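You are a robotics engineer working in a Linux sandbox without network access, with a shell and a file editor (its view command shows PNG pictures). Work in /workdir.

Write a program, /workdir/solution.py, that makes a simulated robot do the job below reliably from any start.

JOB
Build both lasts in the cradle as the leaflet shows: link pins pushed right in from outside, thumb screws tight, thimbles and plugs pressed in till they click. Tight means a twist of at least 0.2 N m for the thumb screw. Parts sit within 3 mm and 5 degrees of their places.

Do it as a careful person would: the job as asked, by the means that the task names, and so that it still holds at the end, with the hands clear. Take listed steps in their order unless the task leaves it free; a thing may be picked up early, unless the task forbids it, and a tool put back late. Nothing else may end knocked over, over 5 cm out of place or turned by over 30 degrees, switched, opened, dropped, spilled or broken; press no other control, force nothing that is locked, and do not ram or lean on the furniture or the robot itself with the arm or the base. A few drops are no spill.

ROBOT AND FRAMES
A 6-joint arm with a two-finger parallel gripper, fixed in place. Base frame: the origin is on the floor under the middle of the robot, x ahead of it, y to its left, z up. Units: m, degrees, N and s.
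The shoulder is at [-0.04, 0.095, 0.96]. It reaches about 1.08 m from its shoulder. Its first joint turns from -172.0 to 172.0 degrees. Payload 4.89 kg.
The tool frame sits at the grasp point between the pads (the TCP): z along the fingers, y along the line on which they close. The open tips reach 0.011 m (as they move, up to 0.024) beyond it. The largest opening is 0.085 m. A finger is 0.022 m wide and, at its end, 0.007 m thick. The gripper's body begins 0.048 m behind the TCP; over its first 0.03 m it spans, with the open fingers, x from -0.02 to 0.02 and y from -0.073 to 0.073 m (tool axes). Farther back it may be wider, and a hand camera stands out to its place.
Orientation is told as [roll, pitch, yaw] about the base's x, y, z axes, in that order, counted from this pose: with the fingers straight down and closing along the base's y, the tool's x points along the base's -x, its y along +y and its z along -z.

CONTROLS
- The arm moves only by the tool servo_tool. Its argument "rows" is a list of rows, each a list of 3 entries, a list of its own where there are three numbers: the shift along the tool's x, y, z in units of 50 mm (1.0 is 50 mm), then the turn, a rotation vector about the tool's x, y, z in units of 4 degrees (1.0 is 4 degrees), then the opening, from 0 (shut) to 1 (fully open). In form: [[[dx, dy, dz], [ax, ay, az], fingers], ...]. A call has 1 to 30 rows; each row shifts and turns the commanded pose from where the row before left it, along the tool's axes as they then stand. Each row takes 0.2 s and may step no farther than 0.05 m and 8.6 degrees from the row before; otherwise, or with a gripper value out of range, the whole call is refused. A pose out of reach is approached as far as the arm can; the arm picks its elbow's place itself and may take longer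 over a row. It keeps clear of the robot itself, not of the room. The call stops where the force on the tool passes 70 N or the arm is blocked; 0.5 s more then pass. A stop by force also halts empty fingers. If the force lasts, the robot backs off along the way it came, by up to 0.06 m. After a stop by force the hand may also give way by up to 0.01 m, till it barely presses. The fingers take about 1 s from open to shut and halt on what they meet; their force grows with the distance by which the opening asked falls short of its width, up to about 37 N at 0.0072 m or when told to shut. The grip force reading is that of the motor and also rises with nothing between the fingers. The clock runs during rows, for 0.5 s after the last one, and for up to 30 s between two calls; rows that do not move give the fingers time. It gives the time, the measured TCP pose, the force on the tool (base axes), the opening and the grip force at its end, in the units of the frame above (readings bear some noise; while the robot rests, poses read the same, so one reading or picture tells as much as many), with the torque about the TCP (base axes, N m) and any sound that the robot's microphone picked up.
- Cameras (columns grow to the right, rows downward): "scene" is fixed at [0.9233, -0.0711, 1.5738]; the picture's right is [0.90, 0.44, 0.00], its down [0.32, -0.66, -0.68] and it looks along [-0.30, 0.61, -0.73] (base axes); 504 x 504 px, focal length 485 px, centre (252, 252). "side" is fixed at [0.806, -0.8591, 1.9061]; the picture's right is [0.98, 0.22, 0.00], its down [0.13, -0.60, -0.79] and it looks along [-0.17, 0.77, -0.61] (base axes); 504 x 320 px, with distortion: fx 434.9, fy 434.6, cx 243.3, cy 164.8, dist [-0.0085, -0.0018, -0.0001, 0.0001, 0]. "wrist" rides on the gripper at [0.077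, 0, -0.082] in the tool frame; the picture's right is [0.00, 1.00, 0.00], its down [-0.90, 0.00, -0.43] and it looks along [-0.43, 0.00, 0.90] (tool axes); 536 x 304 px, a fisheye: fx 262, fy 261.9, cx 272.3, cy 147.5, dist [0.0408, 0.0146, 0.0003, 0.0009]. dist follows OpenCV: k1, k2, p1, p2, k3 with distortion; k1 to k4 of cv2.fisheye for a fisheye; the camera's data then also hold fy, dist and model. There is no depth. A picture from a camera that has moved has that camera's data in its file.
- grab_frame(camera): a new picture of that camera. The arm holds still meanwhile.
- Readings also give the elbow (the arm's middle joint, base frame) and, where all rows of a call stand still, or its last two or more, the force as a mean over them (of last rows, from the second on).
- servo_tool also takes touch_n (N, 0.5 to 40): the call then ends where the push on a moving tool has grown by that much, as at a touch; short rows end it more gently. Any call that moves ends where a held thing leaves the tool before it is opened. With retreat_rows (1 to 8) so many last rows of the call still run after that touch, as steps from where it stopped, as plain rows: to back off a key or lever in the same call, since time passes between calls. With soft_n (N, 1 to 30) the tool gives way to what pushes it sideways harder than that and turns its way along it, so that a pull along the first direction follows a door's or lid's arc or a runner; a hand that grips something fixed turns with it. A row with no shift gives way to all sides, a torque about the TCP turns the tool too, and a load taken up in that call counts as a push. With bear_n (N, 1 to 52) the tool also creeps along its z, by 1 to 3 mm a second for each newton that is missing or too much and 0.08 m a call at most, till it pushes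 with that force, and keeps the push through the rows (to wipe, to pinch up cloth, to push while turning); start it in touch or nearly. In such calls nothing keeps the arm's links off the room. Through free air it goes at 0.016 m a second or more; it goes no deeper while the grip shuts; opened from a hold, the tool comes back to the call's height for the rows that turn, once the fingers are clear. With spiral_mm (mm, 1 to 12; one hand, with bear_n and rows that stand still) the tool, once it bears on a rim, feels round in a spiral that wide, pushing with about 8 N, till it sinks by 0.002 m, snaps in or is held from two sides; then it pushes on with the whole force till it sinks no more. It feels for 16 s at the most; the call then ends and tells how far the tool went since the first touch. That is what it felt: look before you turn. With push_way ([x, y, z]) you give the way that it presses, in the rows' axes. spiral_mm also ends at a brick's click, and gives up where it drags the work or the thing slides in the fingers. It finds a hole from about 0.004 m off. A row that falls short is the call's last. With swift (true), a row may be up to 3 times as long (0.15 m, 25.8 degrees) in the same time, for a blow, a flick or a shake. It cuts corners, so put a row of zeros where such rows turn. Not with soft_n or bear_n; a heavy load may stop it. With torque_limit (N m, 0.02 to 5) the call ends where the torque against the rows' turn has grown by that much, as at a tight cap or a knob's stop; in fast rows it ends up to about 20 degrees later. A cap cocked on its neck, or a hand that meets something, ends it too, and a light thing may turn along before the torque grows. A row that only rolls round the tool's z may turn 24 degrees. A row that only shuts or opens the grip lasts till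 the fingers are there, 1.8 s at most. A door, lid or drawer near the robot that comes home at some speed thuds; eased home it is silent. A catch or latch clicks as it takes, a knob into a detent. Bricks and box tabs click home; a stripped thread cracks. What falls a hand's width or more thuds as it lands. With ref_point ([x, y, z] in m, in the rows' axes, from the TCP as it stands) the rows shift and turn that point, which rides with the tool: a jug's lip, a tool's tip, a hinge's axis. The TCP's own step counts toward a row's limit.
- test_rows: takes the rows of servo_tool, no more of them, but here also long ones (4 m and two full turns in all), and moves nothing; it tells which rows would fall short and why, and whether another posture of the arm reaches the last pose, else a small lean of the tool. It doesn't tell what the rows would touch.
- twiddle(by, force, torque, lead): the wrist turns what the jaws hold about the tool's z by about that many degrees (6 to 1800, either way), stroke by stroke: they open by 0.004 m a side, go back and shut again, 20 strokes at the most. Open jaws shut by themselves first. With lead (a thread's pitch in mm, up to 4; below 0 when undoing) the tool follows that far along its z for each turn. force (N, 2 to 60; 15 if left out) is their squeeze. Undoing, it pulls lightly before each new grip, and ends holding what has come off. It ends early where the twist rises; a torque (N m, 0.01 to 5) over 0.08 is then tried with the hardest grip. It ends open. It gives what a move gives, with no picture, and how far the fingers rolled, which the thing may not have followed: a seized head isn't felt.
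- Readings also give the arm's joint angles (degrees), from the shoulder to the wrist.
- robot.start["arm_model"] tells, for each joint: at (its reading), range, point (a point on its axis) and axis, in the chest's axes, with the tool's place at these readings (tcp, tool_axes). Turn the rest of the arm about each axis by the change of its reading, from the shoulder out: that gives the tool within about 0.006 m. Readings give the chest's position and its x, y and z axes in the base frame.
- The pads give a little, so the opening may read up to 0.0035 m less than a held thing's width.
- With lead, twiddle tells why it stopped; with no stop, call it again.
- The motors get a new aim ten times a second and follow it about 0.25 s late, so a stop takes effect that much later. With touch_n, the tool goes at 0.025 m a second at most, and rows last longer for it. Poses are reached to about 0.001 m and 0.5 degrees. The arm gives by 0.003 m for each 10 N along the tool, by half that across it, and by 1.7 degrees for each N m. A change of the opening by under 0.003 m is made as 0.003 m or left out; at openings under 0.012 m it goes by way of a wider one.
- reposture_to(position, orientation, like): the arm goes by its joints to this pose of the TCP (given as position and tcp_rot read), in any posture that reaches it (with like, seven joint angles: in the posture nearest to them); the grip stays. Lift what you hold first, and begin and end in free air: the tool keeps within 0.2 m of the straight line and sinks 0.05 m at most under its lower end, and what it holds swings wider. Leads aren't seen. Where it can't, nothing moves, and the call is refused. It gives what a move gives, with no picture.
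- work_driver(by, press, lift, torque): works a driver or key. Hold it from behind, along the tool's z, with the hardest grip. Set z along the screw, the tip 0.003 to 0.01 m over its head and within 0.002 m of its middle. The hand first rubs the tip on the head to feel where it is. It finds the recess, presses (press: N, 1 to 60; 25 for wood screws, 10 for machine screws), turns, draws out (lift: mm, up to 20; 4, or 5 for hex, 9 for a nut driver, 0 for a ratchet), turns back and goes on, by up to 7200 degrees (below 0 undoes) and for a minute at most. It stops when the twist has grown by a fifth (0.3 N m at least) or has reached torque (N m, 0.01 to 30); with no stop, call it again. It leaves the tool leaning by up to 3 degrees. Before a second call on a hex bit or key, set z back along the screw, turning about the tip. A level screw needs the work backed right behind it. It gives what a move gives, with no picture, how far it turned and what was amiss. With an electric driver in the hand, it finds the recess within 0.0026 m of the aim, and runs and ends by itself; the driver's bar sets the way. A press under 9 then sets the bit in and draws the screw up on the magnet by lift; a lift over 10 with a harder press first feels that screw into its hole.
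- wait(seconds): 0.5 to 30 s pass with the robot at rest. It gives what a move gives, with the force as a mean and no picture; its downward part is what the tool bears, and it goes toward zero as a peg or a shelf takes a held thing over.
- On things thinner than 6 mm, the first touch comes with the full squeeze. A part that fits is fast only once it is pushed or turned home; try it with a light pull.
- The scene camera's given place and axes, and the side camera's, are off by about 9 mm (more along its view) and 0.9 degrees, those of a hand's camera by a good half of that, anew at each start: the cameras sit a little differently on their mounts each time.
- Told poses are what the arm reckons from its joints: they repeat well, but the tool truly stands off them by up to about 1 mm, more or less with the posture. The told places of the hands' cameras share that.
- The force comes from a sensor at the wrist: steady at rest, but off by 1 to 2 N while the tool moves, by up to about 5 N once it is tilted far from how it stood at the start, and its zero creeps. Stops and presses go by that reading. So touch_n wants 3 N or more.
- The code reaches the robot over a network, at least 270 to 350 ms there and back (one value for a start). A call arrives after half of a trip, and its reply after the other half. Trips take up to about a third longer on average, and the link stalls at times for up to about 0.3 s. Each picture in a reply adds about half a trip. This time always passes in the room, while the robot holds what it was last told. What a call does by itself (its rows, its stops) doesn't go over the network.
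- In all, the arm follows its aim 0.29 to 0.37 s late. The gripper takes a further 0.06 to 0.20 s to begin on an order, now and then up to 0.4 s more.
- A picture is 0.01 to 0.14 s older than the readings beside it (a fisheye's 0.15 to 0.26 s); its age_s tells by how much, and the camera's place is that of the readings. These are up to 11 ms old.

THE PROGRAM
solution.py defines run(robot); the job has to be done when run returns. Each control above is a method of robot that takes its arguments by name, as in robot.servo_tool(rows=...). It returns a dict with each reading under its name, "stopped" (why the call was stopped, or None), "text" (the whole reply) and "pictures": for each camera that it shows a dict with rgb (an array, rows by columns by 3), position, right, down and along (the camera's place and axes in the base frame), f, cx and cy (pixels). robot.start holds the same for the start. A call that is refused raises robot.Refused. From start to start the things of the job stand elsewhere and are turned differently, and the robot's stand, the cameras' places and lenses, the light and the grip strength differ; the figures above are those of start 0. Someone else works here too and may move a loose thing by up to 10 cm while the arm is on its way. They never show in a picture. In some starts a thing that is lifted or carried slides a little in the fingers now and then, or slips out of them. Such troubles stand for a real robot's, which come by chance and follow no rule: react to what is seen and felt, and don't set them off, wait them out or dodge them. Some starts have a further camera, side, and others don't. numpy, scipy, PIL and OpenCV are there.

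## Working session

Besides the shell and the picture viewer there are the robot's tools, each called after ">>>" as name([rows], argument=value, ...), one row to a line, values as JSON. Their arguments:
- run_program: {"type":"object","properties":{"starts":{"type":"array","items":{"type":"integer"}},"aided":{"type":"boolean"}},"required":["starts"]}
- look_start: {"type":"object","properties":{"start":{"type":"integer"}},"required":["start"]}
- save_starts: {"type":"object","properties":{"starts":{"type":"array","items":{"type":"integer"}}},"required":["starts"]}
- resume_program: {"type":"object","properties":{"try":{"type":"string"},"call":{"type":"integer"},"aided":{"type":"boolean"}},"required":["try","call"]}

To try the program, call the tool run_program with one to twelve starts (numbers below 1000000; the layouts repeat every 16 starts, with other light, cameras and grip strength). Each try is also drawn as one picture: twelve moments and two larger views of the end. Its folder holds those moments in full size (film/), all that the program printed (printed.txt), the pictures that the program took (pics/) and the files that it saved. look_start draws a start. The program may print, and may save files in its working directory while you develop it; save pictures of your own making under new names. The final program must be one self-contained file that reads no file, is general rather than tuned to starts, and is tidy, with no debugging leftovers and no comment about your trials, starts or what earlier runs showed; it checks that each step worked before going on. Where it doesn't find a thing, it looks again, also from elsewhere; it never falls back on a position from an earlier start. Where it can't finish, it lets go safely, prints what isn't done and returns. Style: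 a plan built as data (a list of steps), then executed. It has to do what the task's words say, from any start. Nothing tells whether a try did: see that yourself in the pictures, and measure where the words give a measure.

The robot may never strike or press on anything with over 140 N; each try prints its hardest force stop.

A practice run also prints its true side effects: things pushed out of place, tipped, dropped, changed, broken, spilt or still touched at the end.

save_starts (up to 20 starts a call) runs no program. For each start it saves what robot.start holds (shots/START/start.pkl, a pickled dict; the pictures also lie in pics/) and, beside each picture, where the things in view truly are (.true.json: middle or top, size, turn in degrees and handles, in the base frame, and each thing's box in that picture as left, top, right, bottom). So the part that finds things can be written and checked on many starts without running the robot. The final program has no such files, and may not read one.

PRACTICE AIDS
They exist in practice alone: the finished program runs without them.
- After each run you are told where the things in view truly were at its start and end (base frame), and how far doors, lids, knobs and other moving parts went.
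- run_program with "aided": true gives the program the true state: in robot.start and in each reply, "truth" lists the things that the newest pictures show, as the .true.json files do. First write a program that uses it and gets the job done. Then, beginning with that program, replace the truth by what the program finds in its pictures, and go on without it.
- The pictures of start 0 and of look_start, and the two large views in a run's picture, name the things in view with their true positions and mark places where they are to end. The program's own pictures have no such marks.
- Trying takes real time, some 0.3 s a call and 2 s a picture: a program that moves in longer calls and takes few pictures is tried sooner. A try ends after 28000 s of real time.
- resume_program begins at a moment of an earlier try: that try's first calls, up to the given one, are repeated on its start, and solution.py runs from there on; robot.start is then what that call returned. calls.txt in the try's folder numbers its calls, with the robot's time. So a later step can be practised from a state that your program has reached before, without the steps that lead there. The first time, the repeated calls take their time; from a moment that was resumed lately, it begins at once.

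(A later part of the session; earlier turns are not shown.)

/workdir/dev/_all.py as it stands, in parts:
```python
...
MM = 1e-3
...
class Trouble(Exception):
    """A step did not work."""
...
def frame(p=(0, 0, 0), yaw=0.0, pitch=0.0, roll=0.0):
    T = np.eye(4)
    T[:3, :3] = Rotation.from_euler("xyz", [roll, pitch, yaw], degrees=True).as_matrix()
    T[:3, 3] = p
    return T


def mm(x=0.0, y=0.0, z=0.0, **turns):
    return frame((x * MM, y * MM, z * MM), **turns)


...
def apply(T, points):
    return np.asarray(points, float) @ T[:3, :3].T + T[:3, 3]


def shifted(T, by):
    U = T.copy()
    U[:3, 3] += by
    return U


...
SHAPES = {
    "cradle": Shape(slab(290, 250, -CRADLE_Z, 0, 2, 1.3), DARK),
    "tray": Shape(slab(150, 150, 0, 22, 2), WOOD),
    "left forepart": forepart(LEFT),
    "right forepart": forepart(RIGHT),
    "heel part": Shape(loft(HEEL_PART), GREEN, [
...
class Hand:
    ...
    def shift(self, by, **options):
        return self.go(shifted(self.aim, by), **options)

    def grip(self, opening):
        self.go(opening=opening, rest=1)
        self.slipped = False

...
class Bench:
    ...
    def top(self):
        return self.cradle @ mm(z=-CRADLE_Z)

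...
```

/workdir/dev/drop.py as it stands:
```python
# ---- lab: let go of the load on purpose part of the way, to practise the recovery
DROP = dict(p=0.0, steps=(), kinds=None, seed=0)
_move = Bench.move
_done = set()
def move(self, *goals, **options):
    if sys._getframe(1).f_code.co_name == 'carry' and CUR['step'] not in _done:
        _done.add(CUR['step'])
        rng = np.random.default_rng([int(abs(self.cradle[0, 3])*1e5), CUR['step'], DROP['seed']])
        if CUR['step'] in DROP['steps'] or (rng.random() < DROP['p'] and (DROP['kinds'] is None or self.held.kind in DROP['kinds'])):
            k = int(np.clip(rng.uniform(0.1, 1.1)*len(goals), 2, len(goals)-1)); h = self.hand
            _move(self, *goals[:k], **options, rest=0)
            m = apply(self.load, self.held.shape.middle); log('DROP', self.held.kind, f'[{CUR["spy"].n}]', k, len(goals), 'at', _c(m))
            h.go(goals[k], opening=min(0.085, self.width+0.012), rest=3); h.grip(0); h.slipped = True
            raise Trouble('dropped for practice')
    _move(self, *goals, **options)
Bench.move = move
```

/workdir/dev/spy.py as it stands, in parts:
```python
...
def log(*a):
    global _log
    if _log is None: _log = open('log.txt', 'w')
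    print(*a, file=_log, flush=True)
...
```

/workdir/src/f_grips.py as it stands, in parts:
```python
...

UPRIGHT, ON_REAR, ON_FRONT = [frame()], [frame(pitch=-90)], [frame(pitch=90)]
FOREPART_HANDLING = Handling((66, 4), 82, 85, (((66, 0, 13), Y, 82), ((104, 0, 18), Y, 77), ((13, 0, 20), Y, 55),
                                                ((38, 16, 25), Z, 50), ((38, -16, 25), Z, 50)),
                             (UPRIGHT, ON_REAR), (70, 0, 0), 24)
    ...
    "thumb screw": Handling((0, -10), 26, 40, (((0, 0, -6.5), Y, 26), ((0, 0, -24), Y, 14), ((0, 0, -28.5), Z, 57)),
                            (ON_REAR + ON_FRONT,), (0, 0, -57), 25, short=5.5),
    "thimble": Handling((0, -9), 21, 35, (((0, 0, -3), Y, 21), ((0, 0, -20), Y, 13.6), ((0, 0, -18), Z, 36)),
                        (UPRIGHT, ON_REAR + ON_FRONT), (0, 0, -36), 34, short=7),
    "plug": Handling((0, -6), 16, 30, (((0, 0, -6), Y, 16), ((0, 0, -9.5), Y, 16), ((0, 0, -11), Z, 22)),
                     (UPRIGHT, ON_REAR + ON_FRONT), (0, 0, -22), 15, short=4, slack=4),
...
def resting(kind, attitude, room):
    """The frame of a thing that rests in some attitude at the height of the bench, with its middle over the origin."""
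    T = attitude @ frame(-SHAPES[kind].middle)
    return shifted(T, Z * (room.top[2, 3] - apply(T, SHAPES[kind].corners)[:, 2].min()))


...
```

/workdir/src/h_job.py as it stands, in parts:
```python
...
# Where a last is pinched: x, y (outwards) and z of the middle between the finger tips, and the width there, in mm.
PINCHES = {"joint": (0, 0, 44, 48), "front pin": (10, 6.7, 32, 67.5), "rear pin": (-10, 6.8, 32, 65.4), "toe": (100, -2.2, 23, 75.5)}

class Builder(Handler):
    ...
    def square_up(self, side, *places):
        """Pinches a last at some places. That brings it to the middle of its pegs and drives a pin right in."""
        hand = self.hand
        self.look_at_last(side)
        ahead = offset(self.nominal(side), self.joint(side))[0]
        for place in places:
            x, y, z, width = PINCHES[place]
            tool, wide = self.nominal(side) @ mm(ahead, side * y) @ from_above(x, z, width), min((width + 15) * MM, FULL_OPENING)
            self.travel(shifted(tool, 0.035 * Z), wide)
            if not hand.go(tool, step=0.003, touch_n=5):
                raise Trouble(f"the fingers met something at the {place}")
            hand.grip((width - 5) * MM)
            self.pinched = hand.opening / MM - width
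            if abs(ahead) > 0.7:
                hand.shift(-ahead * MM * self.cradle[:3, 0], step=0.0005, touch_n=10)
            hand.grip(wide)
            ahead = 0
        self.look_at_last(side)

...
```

```bash
cd /workdir; python - <<'EOF'
p='src/f_grips.py'; s=open(p).read()
s=s.replace("(((0, 0, -6), Y, 16), ((0, 0, -9.5), Y, 16), ((0, 0, -11), Z, 22))","(((0, 0, -7), Y, 16), ((0, 0, -11), Z, 22))")
s=s.replace("ON_REAR + ON_FRONT","LYING")
s=s.replace('''[frame(pitch=-90)], [frame(pitch=90)]
''','''[frame(pitch=-90)], [frame(pitch=90)]
LYING = [mm(z=4, pitch=pitch) for pitch in (-90, 90)]  # a round thing is let go a little over the bench
''')
s=s.replace("return shifted(T, Z * (room.top[2, 3] - apply(T, SHAPES[kind].corners)[:, 2].min()))","return shifted(T, Z * (room.top[2, 3] + attitude[2, 3] - apply(T, SHAPES[kind].corners)[:, 2].min()))")
open(p,'w').write(s)
p='src/h_job.py'; s=open(p).read()
s=s.replace('"front pin": (10, 6.7, 32, 67.5), "rear pin": (-10, 6.8, 32, 65.4), "toe": (100, -2.2, 23, 75.5)','"front pin": (10, 7.3, 32, 68.5), "rear pin": (-10, 7, 32, 66), "toe": (100, -2.2, 23, 72.5)')
s=s.replace('''            self.pinched = hand.opening / MM - width
            if abs(ahead) > 0.7:
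                hand.shift(-ahead * MM * self.cradle[:3, 0], step=0.0005, touch_n=10)
            hand.grip(wide)
            ahead = 0
''','''            felt = hand.opening / MM
            if abs(ahead) > 0.7:
                hand.shift(-ahead * MM * self.cradle[:3, 0], step=0.0005, touch_n=10)
            hand.grip(wide)
            ahead = 0
            if abs(felt - width) > 3:
                raise Trouble(f"the last measures {felt:.0f} mm at the {place} instead of {width:.0f}")
''')
open(p,'w').write(s)
EOF
echo "DROP.update(p=0.45)" > dev/cfg.py
./build.sh spy.py trace.py drop.py cfg.py; cd dev;  timeout 560 python t43.py 0 "plug" | tail -n1
```

```text
1896 solution.py
plug 0:d0/0w16 d45/45w16 D0/0w16 8s | 1:D0/0w16 0s | 2:d53/38w16 d45/45w16 D0/0w16 6s | 0:d30/60w16 D0/0w16 0s | 1:D0/0w16 0s | 2:d53/38w16 d30/60w16 D0/0w16 3s | 0:d0/0w16 d45/45w16 D0/0w16 4s | 1:D0/0w16 0s | 2:X(-90,271)0s | 0:d0/0w22 d30/60w16 D0/0w16 5s | 1:D0/0w16 0s | 2:d53/38w16 d30/60w16 D0/0w16 6s | 0:d0/0w16 d30/60w16 D0/0w16 8s | 1:D8/8w16 0s
```

>>> run_program(starts=[2,7,9,12], aided=true)

```text
start 2: the program ran to its end; ended at 2113 s after 681 calls; force stops 0; side effects: none; picture: runs/023_start2/film.png
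truly, at the start (base frame, m): left forepart middle [0.522, 0.71, 0.768], turned 58.0 degrees; heel part middle [0.391, 0.596, 0.787], turned 43.0 degrees; cone block middle [0.496, 0.856, 0.763], turned 45.0 degrees; link plate middle [0.257, 0.643, 0.772], turned 43.0 degrees; link pin middle [0.186, 0.709, 0.774], turned -47.0 degrees; link pin middle [0.218, 0.675, 0.774], turned -47.0 degrees; right forepart middle [0.77, 0.374, 0.768], turned 38.0 degrees; heel part middle [0.395, 0.443, 0.787], turned 157.0 degrees; cone block middle [0.919, 0.336, 0.763], turned 56.0 degrees; link plate middle [0.822, 0.114, 0.772], turned 43.0 degrees; link pin middle [0.751, 0.181, 0.774], turned -47.0 degrees; link pin middle [0.782, 0.147, 0.774], turned -47.0 degrees; thumb screw middle [0.248, 0.762, 0.774], turned -47.0 degrees; steel thimble middle [0.28, 0.728, 0.764], turned -47.0 degrees; size plug middle [0.311, 0.695, 0.763], turned -47.0 degrees; thumb screw middle [0.813, 0.234, 0.774], turned -47.0 degrees
truly, at the end (base frame, m): left forepart middle [0.599, 0.576, 0.776], turned 45.0 degrees; heel part middle [0.51, 0.489, 0.795], turned 45.0 degrees; cone block middle [0.554, 0.533, 0.82], turned 46.0 degrees; link plate middle [0.544, 0.523, 0.792], turned 45.0 degrees; link pin middle [0.549, 0.544, 0.783], turned -134.0 degrees; link pin middle [0.524, 0.517, 0.783], turned -136.0 degrees; right forepart middle [0.682, 0.492, 0.776], turned 45.0 degrees; heel part middle [0.595, 0.404, 0.795], turned 45.0 degrees; cone block middle [0.639, 0.447, 0.82], turned 45.0 degrees; link plate middle [0.629, 0.438, 0.792], turned 45.0 degrees; link pin middle [0.623, 0.418, 0.783], turned 47.0 degrees; link pin middle [0.65, 0.442, 0.783], turned 44.0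 degrees; thumb screw middle [0.577, 0.556, 0.82], turned -69.0 degrees; steel thimble middle [0.501, 0.479, 0.831], turned -27.0 degrees; size plug middle [0.621, 0.595, 0.788], turned -45.0 degrees; thumb screw middle [0.662, 0.471, 0.82], turned -66.0 degrees
Trouble: dropped for practice
Trouble: dropped for practice
Trouble: dropped for practice
Trouble: dropped for practice
Trouble: dropped for practice
Trouble: dropped for practice

start 7: the program ran to its end; ended at 3350 s after 1136 calls; force stops 0; side effects: none; picture: runs/023_start7/film.png
truly, at the start (base frame, m): left forepart middle [0.444, 0.755, 0.768], turned 38.0 degrees; heel part middle [0.294, 0.588, 0.787], turned -119.0 degrees; cone block middle [0.361, 0.854, 0.763], turned 31.0 degrees; link plate middle [0.236, 0.7, 0.772], turned 67.0 degrees; link pin middle [0.144, 0.732, 0.774], turned -23.0 degrees; link pin middle [0.187, 0.714, 0.774], turned -23.0 degrees; right forepart middle [0.744, 0.475, 0.768], turned 51.0 degrees; heel part middle [0.374, 0.416, 0.787], turned 120.0 degrees; cone block middle [0.848, 0.418, 0.763], turned 35.0 degrees; link plate middle [0.683, 0.228, 0.772], turned 53.0 degrees; link pin middle [0.602, 0.28, 0.774], turned -37.0 degrees; link pin middle [0.639, 0.252, 0.774], turned -37.0 degrees; thumb screw middle [0.179, 0.806, 0.774], turned -23.0 degrees; steel thimble middle [0.222, 0.788, 0.764], turned -23.0 degrees; size plug middle [0.264, 0.77, 0.763], turned -23.0 degrees; thumb screw middle [0.653, 0.344, 0.774], turned -37.0 degrees
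truly, at the end (base frame, m): left forepart middle [0.527, 0.646, 0.776], turned 45.0 degrees; heel part middle [0.44, 0.559, 0.795], turned 46.0 degrees; cone block middle [0.483, 0.603, 0.82], turned 46.0 degrees; link plate middle [0.474, 0.594, 0.792], turned 46.0 degrees; link pin middle [0.478, 0.615, 0.783], turned -133.0 degrees; link pin middle [0.453, 0.588, 0.783], turned -136.0 degrees; right forepart middle [0.61, 0.564, 0.776], turned 45.0 degrees; heel part middle [0.524, 0.475, 0.795], turned 46.0 degrees; cone block middle [0.567, 0.519, 0.821], turned 46.0 degrees; link plate middle [0.557, 0.509, 0.792], turned 45.0 degrees; link pin middle [0.552, 0.489, 0.783], turned 48.0 degrees; link pin middle [0.579, 0.514, 0.783], turned 44.0 degrees; thumb screw middle [0.506, 0.627, 0.82], turned -70.0 degrees; steel thimble middle [0.222, 0.788, 0.764], turned -23.0 degrees; size plug middle [0.263, 0.77, 0.763], turned -23.0 degrees; thumb screw middle [0.617, 0.394, 0.753], turned -89.0 degrees
Trouble: the left forepart does not go in
Trouble: the arm did not get to where it was sent (stopped in row 13: the held thing left the tool; the commanded pose is now the measured one)
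Trouble: dropped for practice
Trouble: dropped for practice
Trouble: dropped for practice
Trouble: the arm did not get to where it was sent (stopped in row 13: the held thing left the tool; the commanded pose is now the measured one)
Trouble: dropped for practice
Trouble: dropped for practice
Trouble: dropped for practice
Trouble: not found: thumb screw
Trouble: not found: thumb screw
Trouble: not found: thumb screw
Trouble: not found: thumb screw
NOT DONE tighten the right thumb screw

start 9: the program ran to its end; ended at 697 s after 237 calls; force stops 0; side effects: none; picture: runs/023_start9/film.png
truly, at the start (base frame, m): left forepart middle [0.444, 0.706, 0.768], turned 42.0 degrees; heel part middle [0.297, 0.554, 0.787], turned 27.0 degrees; cone block middle [0.355, 0.805, 0.763], turned 34.0 degrees; link plate middle [0.242, 0.625, 0.772], turned 53.0 degrees; link pin middle [0.161, 0.678, 0.774], turned -37.0 degrees; link pin middle [0.198, 0.65, 0.774], turned -37.0 degrees; right forepart middle [0.726, 0.408, 0.768], turned 47.0 degrees; heel part middle [0.623, 0.313, 0.787], turned -136.0 degrees; cone block middle [0.815, 0.293, 0.763], turned 72.0 degrees; link plate middle [0.716, 0.084, 0.772], turned 47.0 degrees; link pin middle [0.64, 0.144, 0.774], turned -43.0 degrees; link pin middle [0.674, 0.113, 0.774], turned -43.0 degrees; thumb screw middle [0.213, 0.742, 0.774], turned -37.0 degrees; steel thimble middle [0.25, 0.714, 0.764], turned -37.0 degrees; size plug middle [0.286, 0.687, 0.763], turned -37.0 degrees; thumb screw middle [0.698, 0.203, 0.774], turned -43.0 degrees
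truly, at the end (base frame, m): left forepart middle [0.528, 0.576, 0.776], turned 45.0 degrees; heel part middle [0.44, 0.489, 0.795], turned 45.0 degrees; cone block middle [0.355, 0.805, 0.763], turned 34.0 degrees; link plate middle [0.242, 0.625, 0.772], turned 53.0 degrees; link pin middle [0.161, 0.678, 0.774], turned -37.0 degrees; link pin middle [0.198, 0.65, 0.774], turned -37.0 degrees; right forepart middle [0.611, 0.493, 0.776], turned 44.0 degrees; heel part middle [0.528, 0.381, 0.791], turned -10.0 degrees; cone block middle [0.815, 0.293, 0.763], turned 72.0 degrees; link plate middle [0.716, 0.084, 0.772], turned 47.0 degrees; link pin middle [0.64, 0.144, 0.774], turned -43.0 degrees; link pin middle [0.674, 0.113, 0.774], turned -43.0 degrees; thumb screw middle [0.213, 0.742, 0.774], turned -37.0 degrees; steel thimble middle [0.25, 0.714, 0.764], turned -37.0 degrees; size plug middle [0.286, 0.687, 0.763], turned -37.0 degrees; thumb screw middle [0.698, 0.203, 0.774], turned -43.0 degrees
Trouble: dropped for practice
Trouble: dropped for practice
Trouble: the heel part can't be gripped where it lies
Trouble: the heel part can't be gripped where it lies
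Trouble: the heel part can't be gripped where it lies
Trouble: the heel part can't be gripped where it lies
NOT DONE set in the right heel part

start 12: the program ran to its end; ended at 4280 s after 1384 calls; force stops 0; side effects: none; picture: runs/023_start12/film.png
truly, at the start (base frame, m): left forepart middle [0.317, 0.45, 0.768], turned -41.0 degrees; heel part middle [0.367, 0.645, 0.787], turned 42.0 degrees; cone block middle [0.313, 0.856, 0.763], turned 42.0 degrees; link plate middle [0.192, 0.705, 0.772], turned 48.0 degrees; link pin middle [0.115, 0.765, 0.774], turned -42.0 degrees; link pin middle [0.149, 0.734, 0.774], turned -42.0 degrees; right forepart middle [0.696, 0.443, 0.768], turned 53.0 degrees; heel part middle [0.509, 0.292, 0.787], turned 41.0 degrees; cone block middle [0.781, 0.352, 0.763], turned 83.0 degrees; link plate middle [0.743, 0.122, 0.772], turned 55.0 degrees; link pin middle [0.66, 0.172, 0.774], turned -35.0 degrees; link pin middle [0.698, 0.145, 0.774], turned -35.0 degrees; thumb screw middle [0.172, 0.824, 0.774], turned -42.0 degrees; steel thimble middle [0.207, 0.793, 0.764], turned -42.0 degrees; size plug middle [0.24, 0.762, 0.763], turned -42.0 degrees; thumb screw middle [0.709, 0.238, 0.774], turned -35.0 degrees
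truly, at the end (base frame, m): left forepart middle [0.492, 0.61, 0.776], turned 44.0 degrees; heel part middle [0.404, 0.523, 0.795], turned 46.0 degrees; cone block middle [0.448, 0.567, 0.82], turned 46.0 degrees; link plate middle [0.437, 0.558, 0.792], turned 45.0 degrees; link pin middle [0.442, 0.579, 0.783], turned -135.0 degrees; link pin middle [0.418, 0.552, 0.783], turned -134.0 degrees; right forepart middle [0.575, 0.527, 0.776], turned 45.0 degrees; heel part middle [0.488, 0.439, 0.795], turned 45.0 degrees; cone block middle [0.533, 0.482, 0.82], turned 46.0 degrees; link plate middle [0.522, 0.473, 0.792], turned 45.0 degrees; link pin middle [0.516, 0.453, 0.783], turned 46.0 degrees; link pin middle [0.544, 0.477, 0.783], turned 45.0 degrees; thumb screw middle [0.471, 0.59, 0.82], turned -68.0 degrees; steel thimble middle [0.395, 0.513, 0.831], turned -45.0 degrees; size plug middle [0.515, 0.629, 0.788], turned -44.0 degrees; thumb screw middle [0.556, 0.506, 0.82], turned -67.0 degrees
Trouble: dropped for practice
Trouble: the arm did not get to where it was sent (stopped in row 8: the held thing left the tool; the commanded pose is now the measured one)
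Trouble: the arm did not get to where it was sent (stopped in row 6: the held thing left the tool; the commanded pose is now the measured one)
Trouble: dropped for practice
Trouble: dropped for practice
Trouble: dropped for practice
Trouble: dropped for practice
Trouble: not found: thimble
Trouble: not found: thimble
Trouble: not found: thimble
Trouble: not found: thimble
NOT DONE press in the right thimble
```

```bash
cd /workdir; cat > rl.sh <<'EOF'
#!/bin/bash
# rl.sh run : recovery log, only steps with trouble
python3 - "$@" <<'PY'
import sys,re
for run in sys.argv[1:]:
    print('#####',run)
    steps=re.split(r'(?m)^(?=== )',open(f'/workdir/runs/{run}/log.txt').read())
    for s in steps:
        if 'TROUBLE' in s or 'Traceback' in s:
            out=[l for l in s.splitlines() if not re.match(r'   \[|  (fit (measure|take|watch|inspect)|lined|HELD)|TROUBLE.*practice',l)]
            out=[re.sub(r' +',' ',l).replace('the arm did not get to where it was sent ','').replace('; the commanded pose is now the measured one','')[:150] for l in out]
            out=[l for k,l in enumerate(out) if not (l.startswith(' guess') and k+1<len(out) and out[k+1].startswith(' guess') and l.split(' best ')[1].split(' at ')[1].rsplit(' ',1)[0] in out[k+1])]
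            print('\n'.join(out[:int(__import__('os').environ.get('N',26))]))
PY
EOF
chmod +x rl.sh; ./rl.sh 023_start2 023_start7
```

```text
##### 023_start2
== STEP 4 [52] set in the left heel part
 TAKE heel part at [-83, 220, 39] w=54 cost=-100 lean=0 err [0.9 0.4 0.9] -0.1 tilt 0
DROP heel part [58] 8 15 at [-98, 150, 67]
 letgo heel part [0. 0. 0. 0. 0. 0.] at [-95, 135, 78]
 SURVEY 63 {'heel part': 1}
 guess heel part near [-100, 145, 45] views 6 best 1.29 at [-102, 142, 45] 1s
 LYING heel part s=0.96 n=1084 at [-101, 143, 44] z-axis [-0.18 0.18 0.97] err [ 0.7 -0.8 0.4] -0.3 tilt 15
 TAKE heel part at [-101, 143, 44] w=54 cost=-100 lean=15 err [ 0.7 -0.8 0.4] -0.3 tilt 15
 letgo heel part [ 0.7 0. -0.1 -0.2 0.1 0.1] at [-100, 220, 39]
 TAKE heel part at [-99, 220, 39] w=54 cost=-100 lean=0 err [ 1. -0.2 0.9] -0.2 tilt 0
 letgo heel part [ 0. -0.1 -0.2 0. 0.1 -0. ] at [-75, 60, 47]
== STEP 10 [224] push in the left rear pin
 TAKE link pin at [-151, 398, 26] w=13.5 cost=-100 lean=0 err [ 0.2 -0.4 0.2] 89.9 tilt 90
DROP link pin [229] 9 22 at [-103, 286, 36]
 letgo link pin [0. 0. 0. 0. 0. 0.] at [-97, 271, 36]
 SURVEY 234 {'link pin': 1}
 guess link pin near [-92, 278, -6] views 6 best 0.41 at [-92, 278, -6] 1s
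 LYING link pin s=0.56 n=174 at [-92, 277, -8] z-axis [ 0.13 -0. 0.99] err [ 0.6 3.9 -4.2] 86.4 tilt 85
 TAKE link pin at [-92, 277, -8] w=13.5 cost=12 lean=0 err [ 0.6 3.9 -4.2] 86.4 tilt 85
 letgo link pin [ 0.1 0.2 -3.8 0.1 -0.2 -0.1] at [-100, 220, -1]
 guess link pin near [-97, 223, -6] views 6 best 0.42 at [-97, 223, -6] 1s
 LYING link pin s=0.68 n=219 at [-99, 219, -2] z-axis [0.05 0.03 1. ] err [ 0.3 -0.1 1.8] 90.7 tilt 85
 TAKE link pin at [-99, 219, -2] w=13.5 cost=-97 lean=3 err [ 0.3 -0.1 1.8] 90.7 tilt 85
 letgo link pin [-1.4 0.3 -0.9 -0.1 0.1 0.2] at [-151, 398, 26]
 TAKE link pin at [-151, 398, 26] w=13.5 cost=-100 lean=0 err [ 1.4 -0.5 0.2] 90.0 tilt 90
 letgo link pin [ 0.9 -0.3 0.5 0.3 0.1 0.1] at [-45, 69, 35]
== STEP 12 [326] set on the left cone block
 TAKE cone block at [174, 330, 14] w=41 cost=-92 lean=8 err [-0.2 0. -0.1] 0.5 tilt 0
DROP cone block [333] 14 26 at [38, 217, 33]
 letgo cone block [0. 0. 0. 0. 0. 0.] at [31, 204, 34]
 SURVEY 338 {'cone block': 1}
 TAKE cone block at [35, 205, 14] w=41 cost=-100 lean=0 err [ 0.2 0.2 -0.1] 0.1 tilt 0
 letgo cone block [-0.1 0.4 0.1 0.1 0. -0. ] at [-15, 59, 73]
== STEP 17 [472] press in the right plug
 TAKE plug at [-45, -426, 15] w=16 cost=-100 lean=0 err [-104.9 -486.8 -24.6] 87.9 tilt 0
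DROP plug [478] 28 29 at [77, -56, 73]
 letgo plug [0. 0. 0. 0. 0. 0.] at [77, -56, 61]
 SURVEY 483 {'plug': 1}
 guess plug near [75, -57, 52] views 6 best 0.30 at [78, -54, 49] 1s
 LYING plug s=0.01 n=1 at [78, -54, 45] z-axis [-0. 0. 1.] err [ -2.2 -110.9 4.7] 91.2 tilt 0
 guess plug near [31, 4, 9] views 6 best 1.12 at [31, 6, 8] 1s
 LYING plug s=0.88 n=172 at [30, 4, 8] z-axis [-0.56 0.83 0.02] err [ 31.4 36.4 -60.8] -146.7 tilt 0
 TAKE plug at [30, 4, 8] w=16 cost=21 lean=1 err [ 30.7 37. -60.8] 169.3 tilt 0
 letgo plug [ 4.4 -0.5 0.1 0.4 -0.1 0.1] at [40, 200, 4]
 guess plug near [40, 200, -1] views 6 best 1.16 at [40, 200, -1] 1s
 LYING plug s=0.90 n=214 at [40, 200, -1] z-axis [-0.71 0.71 0.05] err [ 47.7 38. 140.9] 165.5 tilt 0
 TAKE plug at [40, 200, -1] w=16 cost=17 lean=35 err [ 48.2 37.4 140.9] 179.9 tilt 0
 letgo plug [-0.2 0.1 0.1 -0.1 -0.2 -0.1] at [40, 200, 3]
 guess plug near [38, 201, 9] views 6 best 1.21 at [38, 201, 9] 1s
 LYING plug s=0.99 n=180 at [38, 201, 2] z-axis [-0.02 -0.04 1. ] err [-107.6 103.3 -36.7] 59.7 tilt 0
 TAKE plug at [38, 201, 2] w=16 cost=-100 lean=3 err [-107.6 103.3 -36.7] 59.7 tilt 0
 letgo plug [-0. -0.2 1.6 0.2 0.1 -0.2] at [77, -56, 40]
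== STEP 18 [580] press in the left thimble
 TAKE thimble at [-70, 391, 16] w=21 cost=-100 lean=0 err [-0.2 -0.7 0.4] 89.9 tilt 0
DROP thimble [585] 25 26 at [-89, 59, 132]
 letgo thimble [0. 0. 0. 0. 0. 0.] at [-89, 59, 123]
 SURVEY 590 {'thimble': 1}
 guess thimble near [-94, 67, 90] views 6 best 0.17 at [-94, 68, 87] 1s
 LYING thimble s=0.98 n=118 at [-89, 60, 84] z-axis [-0.01 0.01 1. ] err [ 0.7 -0.4 0.5] 79.6 tilt 0
 TAKE thimble at [-89, 60, 84] w=21 cost=12 lean=1 err [ 0.7 -0.4 0.5] 79.6 tilt 0
 letgo thimble [ 0.7 -0. 4.1 -1.1 0.1 1.8] at [-90, 60, 83]
== STEP 19 [627] press in the right thimble
 TAKE thimble at [-43, -381, 16] w=21 cost=-100 lean=0 err [ 61.8 -438.4 -66.6] 69.9 tilt 0
DROP thimble [632] 6 26 at [-52, -321, 50]
 letgo thimble [0. 0. 0. 0. 0. 0.] at [-54, -308, 50]
 SURVEY 637 {'thimble': 1}
 guess thimble near [-53, -323, 33] views 6 best 0.71 at [-54, -322, 32] 1s
 LYING thimble s=1.00 n=228 at [-53, -322, 32] z-axis [ 0. -0. 1.] err [ 289.7 -250.7 -50.7] 28.3 tilt 0
 TAKE thimble at [-53, -322, 32] w=21 cost=-100 lean=0 err [ 289.7 -250.7 -50.7] 28.3 tilt 0
 letgo thimble [-0.4 0.4 5.8 0.1 0. -0.1] at [-90, -60, 83]
##### 023_start7
== STEP 2 [24] set in the left forepart
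 TAKE left forepart at [66, 195, 20] w=82 cost=-100 lean=0 err [-0.4 -0.3 0.2] -0.1 tilt 0
TROUBLE [45] the left forepart does not go in
TROUBLE [46] (stopped in row 13: the held thing left the tool)
 letgo left forepart [0. 0. 0. 0. 0. 0.] at [29, 203, 58]
 SURVEY 51 {'left forepart': 1}
 TAKE left forepart at [17, 192, 20] w=82 cost=-100 lean=0 err [ 0.1 -1. 0.2] -0.0 tilt 0
 letgo left forepart [ 0.5 -0.6 -0.1 0. -0. 0.3] at [46, 59, 28]
== STEP 3 [76] set in the right forepart
 TAKE right forepart at [79, -215, 20] w=82 cost=-100 lean=0 err [-0.9 -0. 0.2] -0.2 tilt 0
DROP right forepart [82] 12 15 at [48, -72, 65]
 letgo right forepart [0. 0. 0. 0. 0. 0.] at [46, -59, 66]
 SURVEY 87 {'right forepart': 1}
 guess right forepart near [44, -64, 29] views 6 best 1.32 at [47, -61, 25] 1s
 LYING right forepart s=0.98 n=1261 at [44, -59, 29] z-axis [-0. -0. 1.] err [-1.1 -0.3 0.7] -0.4 tilt 0
 TAKE right forepart at [44, -59, 29] w=82 cost=-100 lean=0 err [-1.1 -0.3 0.7] -0.4 tilt 0
 letgo right forepart [ 0. 0.9 1. 0. 0.1 -0.1] at [40, -200, 20]
 TAKE right forepart at [40, -200, 20] w=82 cost=-100 lean=0 err [-0. 0.7 0.2] 0.0 tilt 0
 letgo right forepart [ 0.3 0.2 0. -0.1 0.1 0.1] at [46, -59, 28]
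== STEP 4 [138] set in the left heel part
 TAKE heel part at [-159, 183, 39] w=55 cost=10 lean=0 err [0.7 0.2 0.2] 0.3 tilt 0
DROP heel part [143] 6 7 at [-160, 200, 57]
 letgo heel part [0. 0. 0. 0. 0. 0.] at [-160, 199, 54]
 SURVEY 148 {'heel part': 1}
 TAKE heel part at [-179, 198, 39] w=55 cost=10 lean=0 err [0.2 0.5 0.2] 0.3 tilt 0
 letgo heel part [-0.5 0.7 -0.1 -0. 0.1 0. ] at [-160, 200, 39]
 TAKE heel part at [-159, 200, 39] w=54 cost=-100 lean=0 err [0.6 0.2 0.2] 0.1 tilt 0
 letgo heel part [ 0.4 0.4 0. -0.3 0.3 0.2] at [-75, 60, 47]
== STEP 5 [196] set in the right heel part
 TAKE heel part at [-223, 6, 39] w=54 cost=-100 lean=0 err [0.7 0.1 0.2] 0.5 tilt 0
DROP heel part [202] 14 17 at [-88, -55, 107]
 letgo heel part [0. 0. 0. 0. 0. 0.] at [-77, -60, 113]
 SURVEY 207 {'heel part': 1}
 guess heel part near [-80, -60, 53] views 6 best 0.96 at [-75, -60, 46] 1s
 LYING heel part s=0.83 n=966 at [-76, -60, 48] z-axis [0. 0. 1.] err [ 0.3 -0.3 0.4] -0.1 tilt 0
 TAKE heel part at [-76, -60, 48] w=54 cost=-100 lean=0 err [ 0.3 -0.3 0.4] -0.1 tilt 0
 letgo heel part [0.1 0.3 0.4 0.1 0. 0.1] at [40, -200, 39]
 TAKE heel part at [40, -200, 39] w=54 cost=-100 lean=0 err [-0.1 -0.9 0.2] 0.3 tilt 0
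 letgo heel part [-0.5 0.3 -0.1 0. 0.2 -0. ] at [-71, -60, 47]
== STEP 6 [263] put in the left link plate
 TAKE link plate at [-120, 303, 24] w=6 cost=-100 lean=0 err [-0. -0.7 -0.3] -0.2 tilt 0
TROUBLE [268] (stopped in row 13: the held thing left the tool)
 letgo link plate [0. 0. 0. 0. 0. 0.] at [-77, 190, 31]
 SURVEY 271 {'link plate': 1}
 guess link plate near [-87, 240, 13] views 6 best 0.41 at [-85, 240, 13] 1s
 LYING link plate s=0.75 n=304 at [-87, 240, 14] z-axis [-0. -0. 1.] err [-0.5 -0.9 -0.6] -0.3 tilt 0
 TAKE link plate at [-87, 240, 14] w=6 cost=-100 lean=0 err [-0.5 -0.9 -0.6] -0.3 tilt 0
 letgo link plate [ 0. -0.6 -0.4 0.1 -0. 0.1] at [-27, 61, 44]
== STEP 7 [316] put in the right link plate
 TAKE link plate at [-139, -347, 24] w=6 cost=-100 lean=0 err [-0.7 -0.6 -0.3] 0.1 tilt 0
DROP link plate [322] 23 24 at [-27, -60, 129]
 letgo link plate [0. 0. 0. 0. 0. 0.] at [-27, -59, 82]
 SURVEY 327 {'link plate': 1}
 guess link plate near [-28, -81, 48] views 6 best 0.18 at [-31, -76, 35] 1s
 LYING link plate s=0.86 n=153 at [-27, -61, 44] z-axis [-0. 0. 1.] err [-0.7 -1.4 -0.1] -0.4 tilt 0
 TAKE link plate at [-27, -61, 44] w=6 cost=-100 lean=0 err [-0.7 -1.4 -0.1] -0.4 tilt 0
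 letgo link plate [ 0.7 -0.4 0.1 0.2 -0. -0.8] at [-28, -60, 44]
== STEP 14 [477] tighten the left thumb screw
 TAKE thumb screw at [-85, 418, 26] w=26 cost=-100 lean=0 err [-0.1 -0.5 -0.5] 89.9 tilt 0
DROP thumb screw [483] 27 28 at [20, 61, 125]
 letgo thumb screw [0. 0. 0. 0. 0. 0.] at [20, 61, 103]
 SURVEY 488 {'thumb screw': 1}
 guess thumb screw near [17, 61, 77] views 6 best 0.75 at [19, 61, 76] 1s
 LYING thumb screw s=0.64 n=132 at [18, 60, 77] z-axis [ 0.01 -0. 1. ] err [ 0.3 0.2 -0.2] -35.7 tilt 0
 TAKE thumb screw at [18, 60, 77] w=26 cost=-100 lean=1 err [ 0.3 0.2 -0.2] -35.7 tilt 0
 letgo thumb screw [ -0.8 -1.5 4.5 -0.1 1. -130.1] at [20, 61, 73]
== STEP 15 [543] tighten the right thumb screw
 TAKE thumb screw at [-78, -243, 26] w=26 cost=-100 lean=0 err [-0.6 -0.4 -0.5] 90.2 tilt 0
DROP thumb screw [548] 4 18 at [-65, -217, 62]
 letgo thumb screw [0. 0. 0. 0. 0. 0.] at [-57, -203, 62]
 SURVEY 553 {'thumb screw': 1}
 guess thumb screw near [-67, -184, 4] views 6 best 0.09 at [-67, -184, 4] 1s
 guess thumb screw near [-68, -183, 4] views 6 best 0.09 at [-68, -183, 4] 1s
 guess thumb screw near [-80, -56, 93] views 6 best 0.20 at [-69, -56, 103] 1s
 guess thumb screw near [-68, -183, 4] views 6 best 0.10 at [-68, -183, 4] 1s
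 guess thumb screw near [-72, -151, 18] views 6 best -0.25 at [-75, -162, 20] 1s
 guess thumb screw near [-68, -183, 6] views 6 best 0.09 at [-68, -183, 6] 1s
 guess thumb screw near [-68, -184, 4] views 6 best 0.12 at [-68, -184, 4] 1s
 guess thumb screw near [-73, -158, 18] views 6 best -0.20 at [-68, -181, 12] 1s
TROUBLE [697] not found: thumb screw
 SURVEY 698 {'thumb screw': 1}
 guess thumb screw near [-68, -183, 6] views 6 best 0.08 at [-68, -183, 3] 1s
 guess thumb screw near [-73, -158, 18] views 6 best -0.22 at [-68, -181, 12] 1s
 guess thumb screw near [-68, -184, 4] views 6 best 0.11 at [-68, -184, 4] 1s
 guess thumb screw near [-67, -184, 4] views 6 best 0.07 at [-67, -184, 4] 1s
 guess thumb screw near [-68, -183, 4] views 6 best 0.09 at [-68, -183, 3] 1s
 guess thumb screw near [-73, -150, 18] views 6 best -0.26 at [-76, -161, 22] 1s
 guess thumb screw near [-67, -184, 4] views 6 best 0.06 at [-67, -184, 4] 1s
 guess thumb screw near [-68, -183, 4] views 6 best 0.09 at [-68, -183, 4] 1s
 guess thumb screw near [-72, -151, 18] views 6 best -0.28 at [-75, -160, 22] 1s
TROUBLE [842] not found: thumb screw
 SURVEY 843 {'thumb screw': 1}
```

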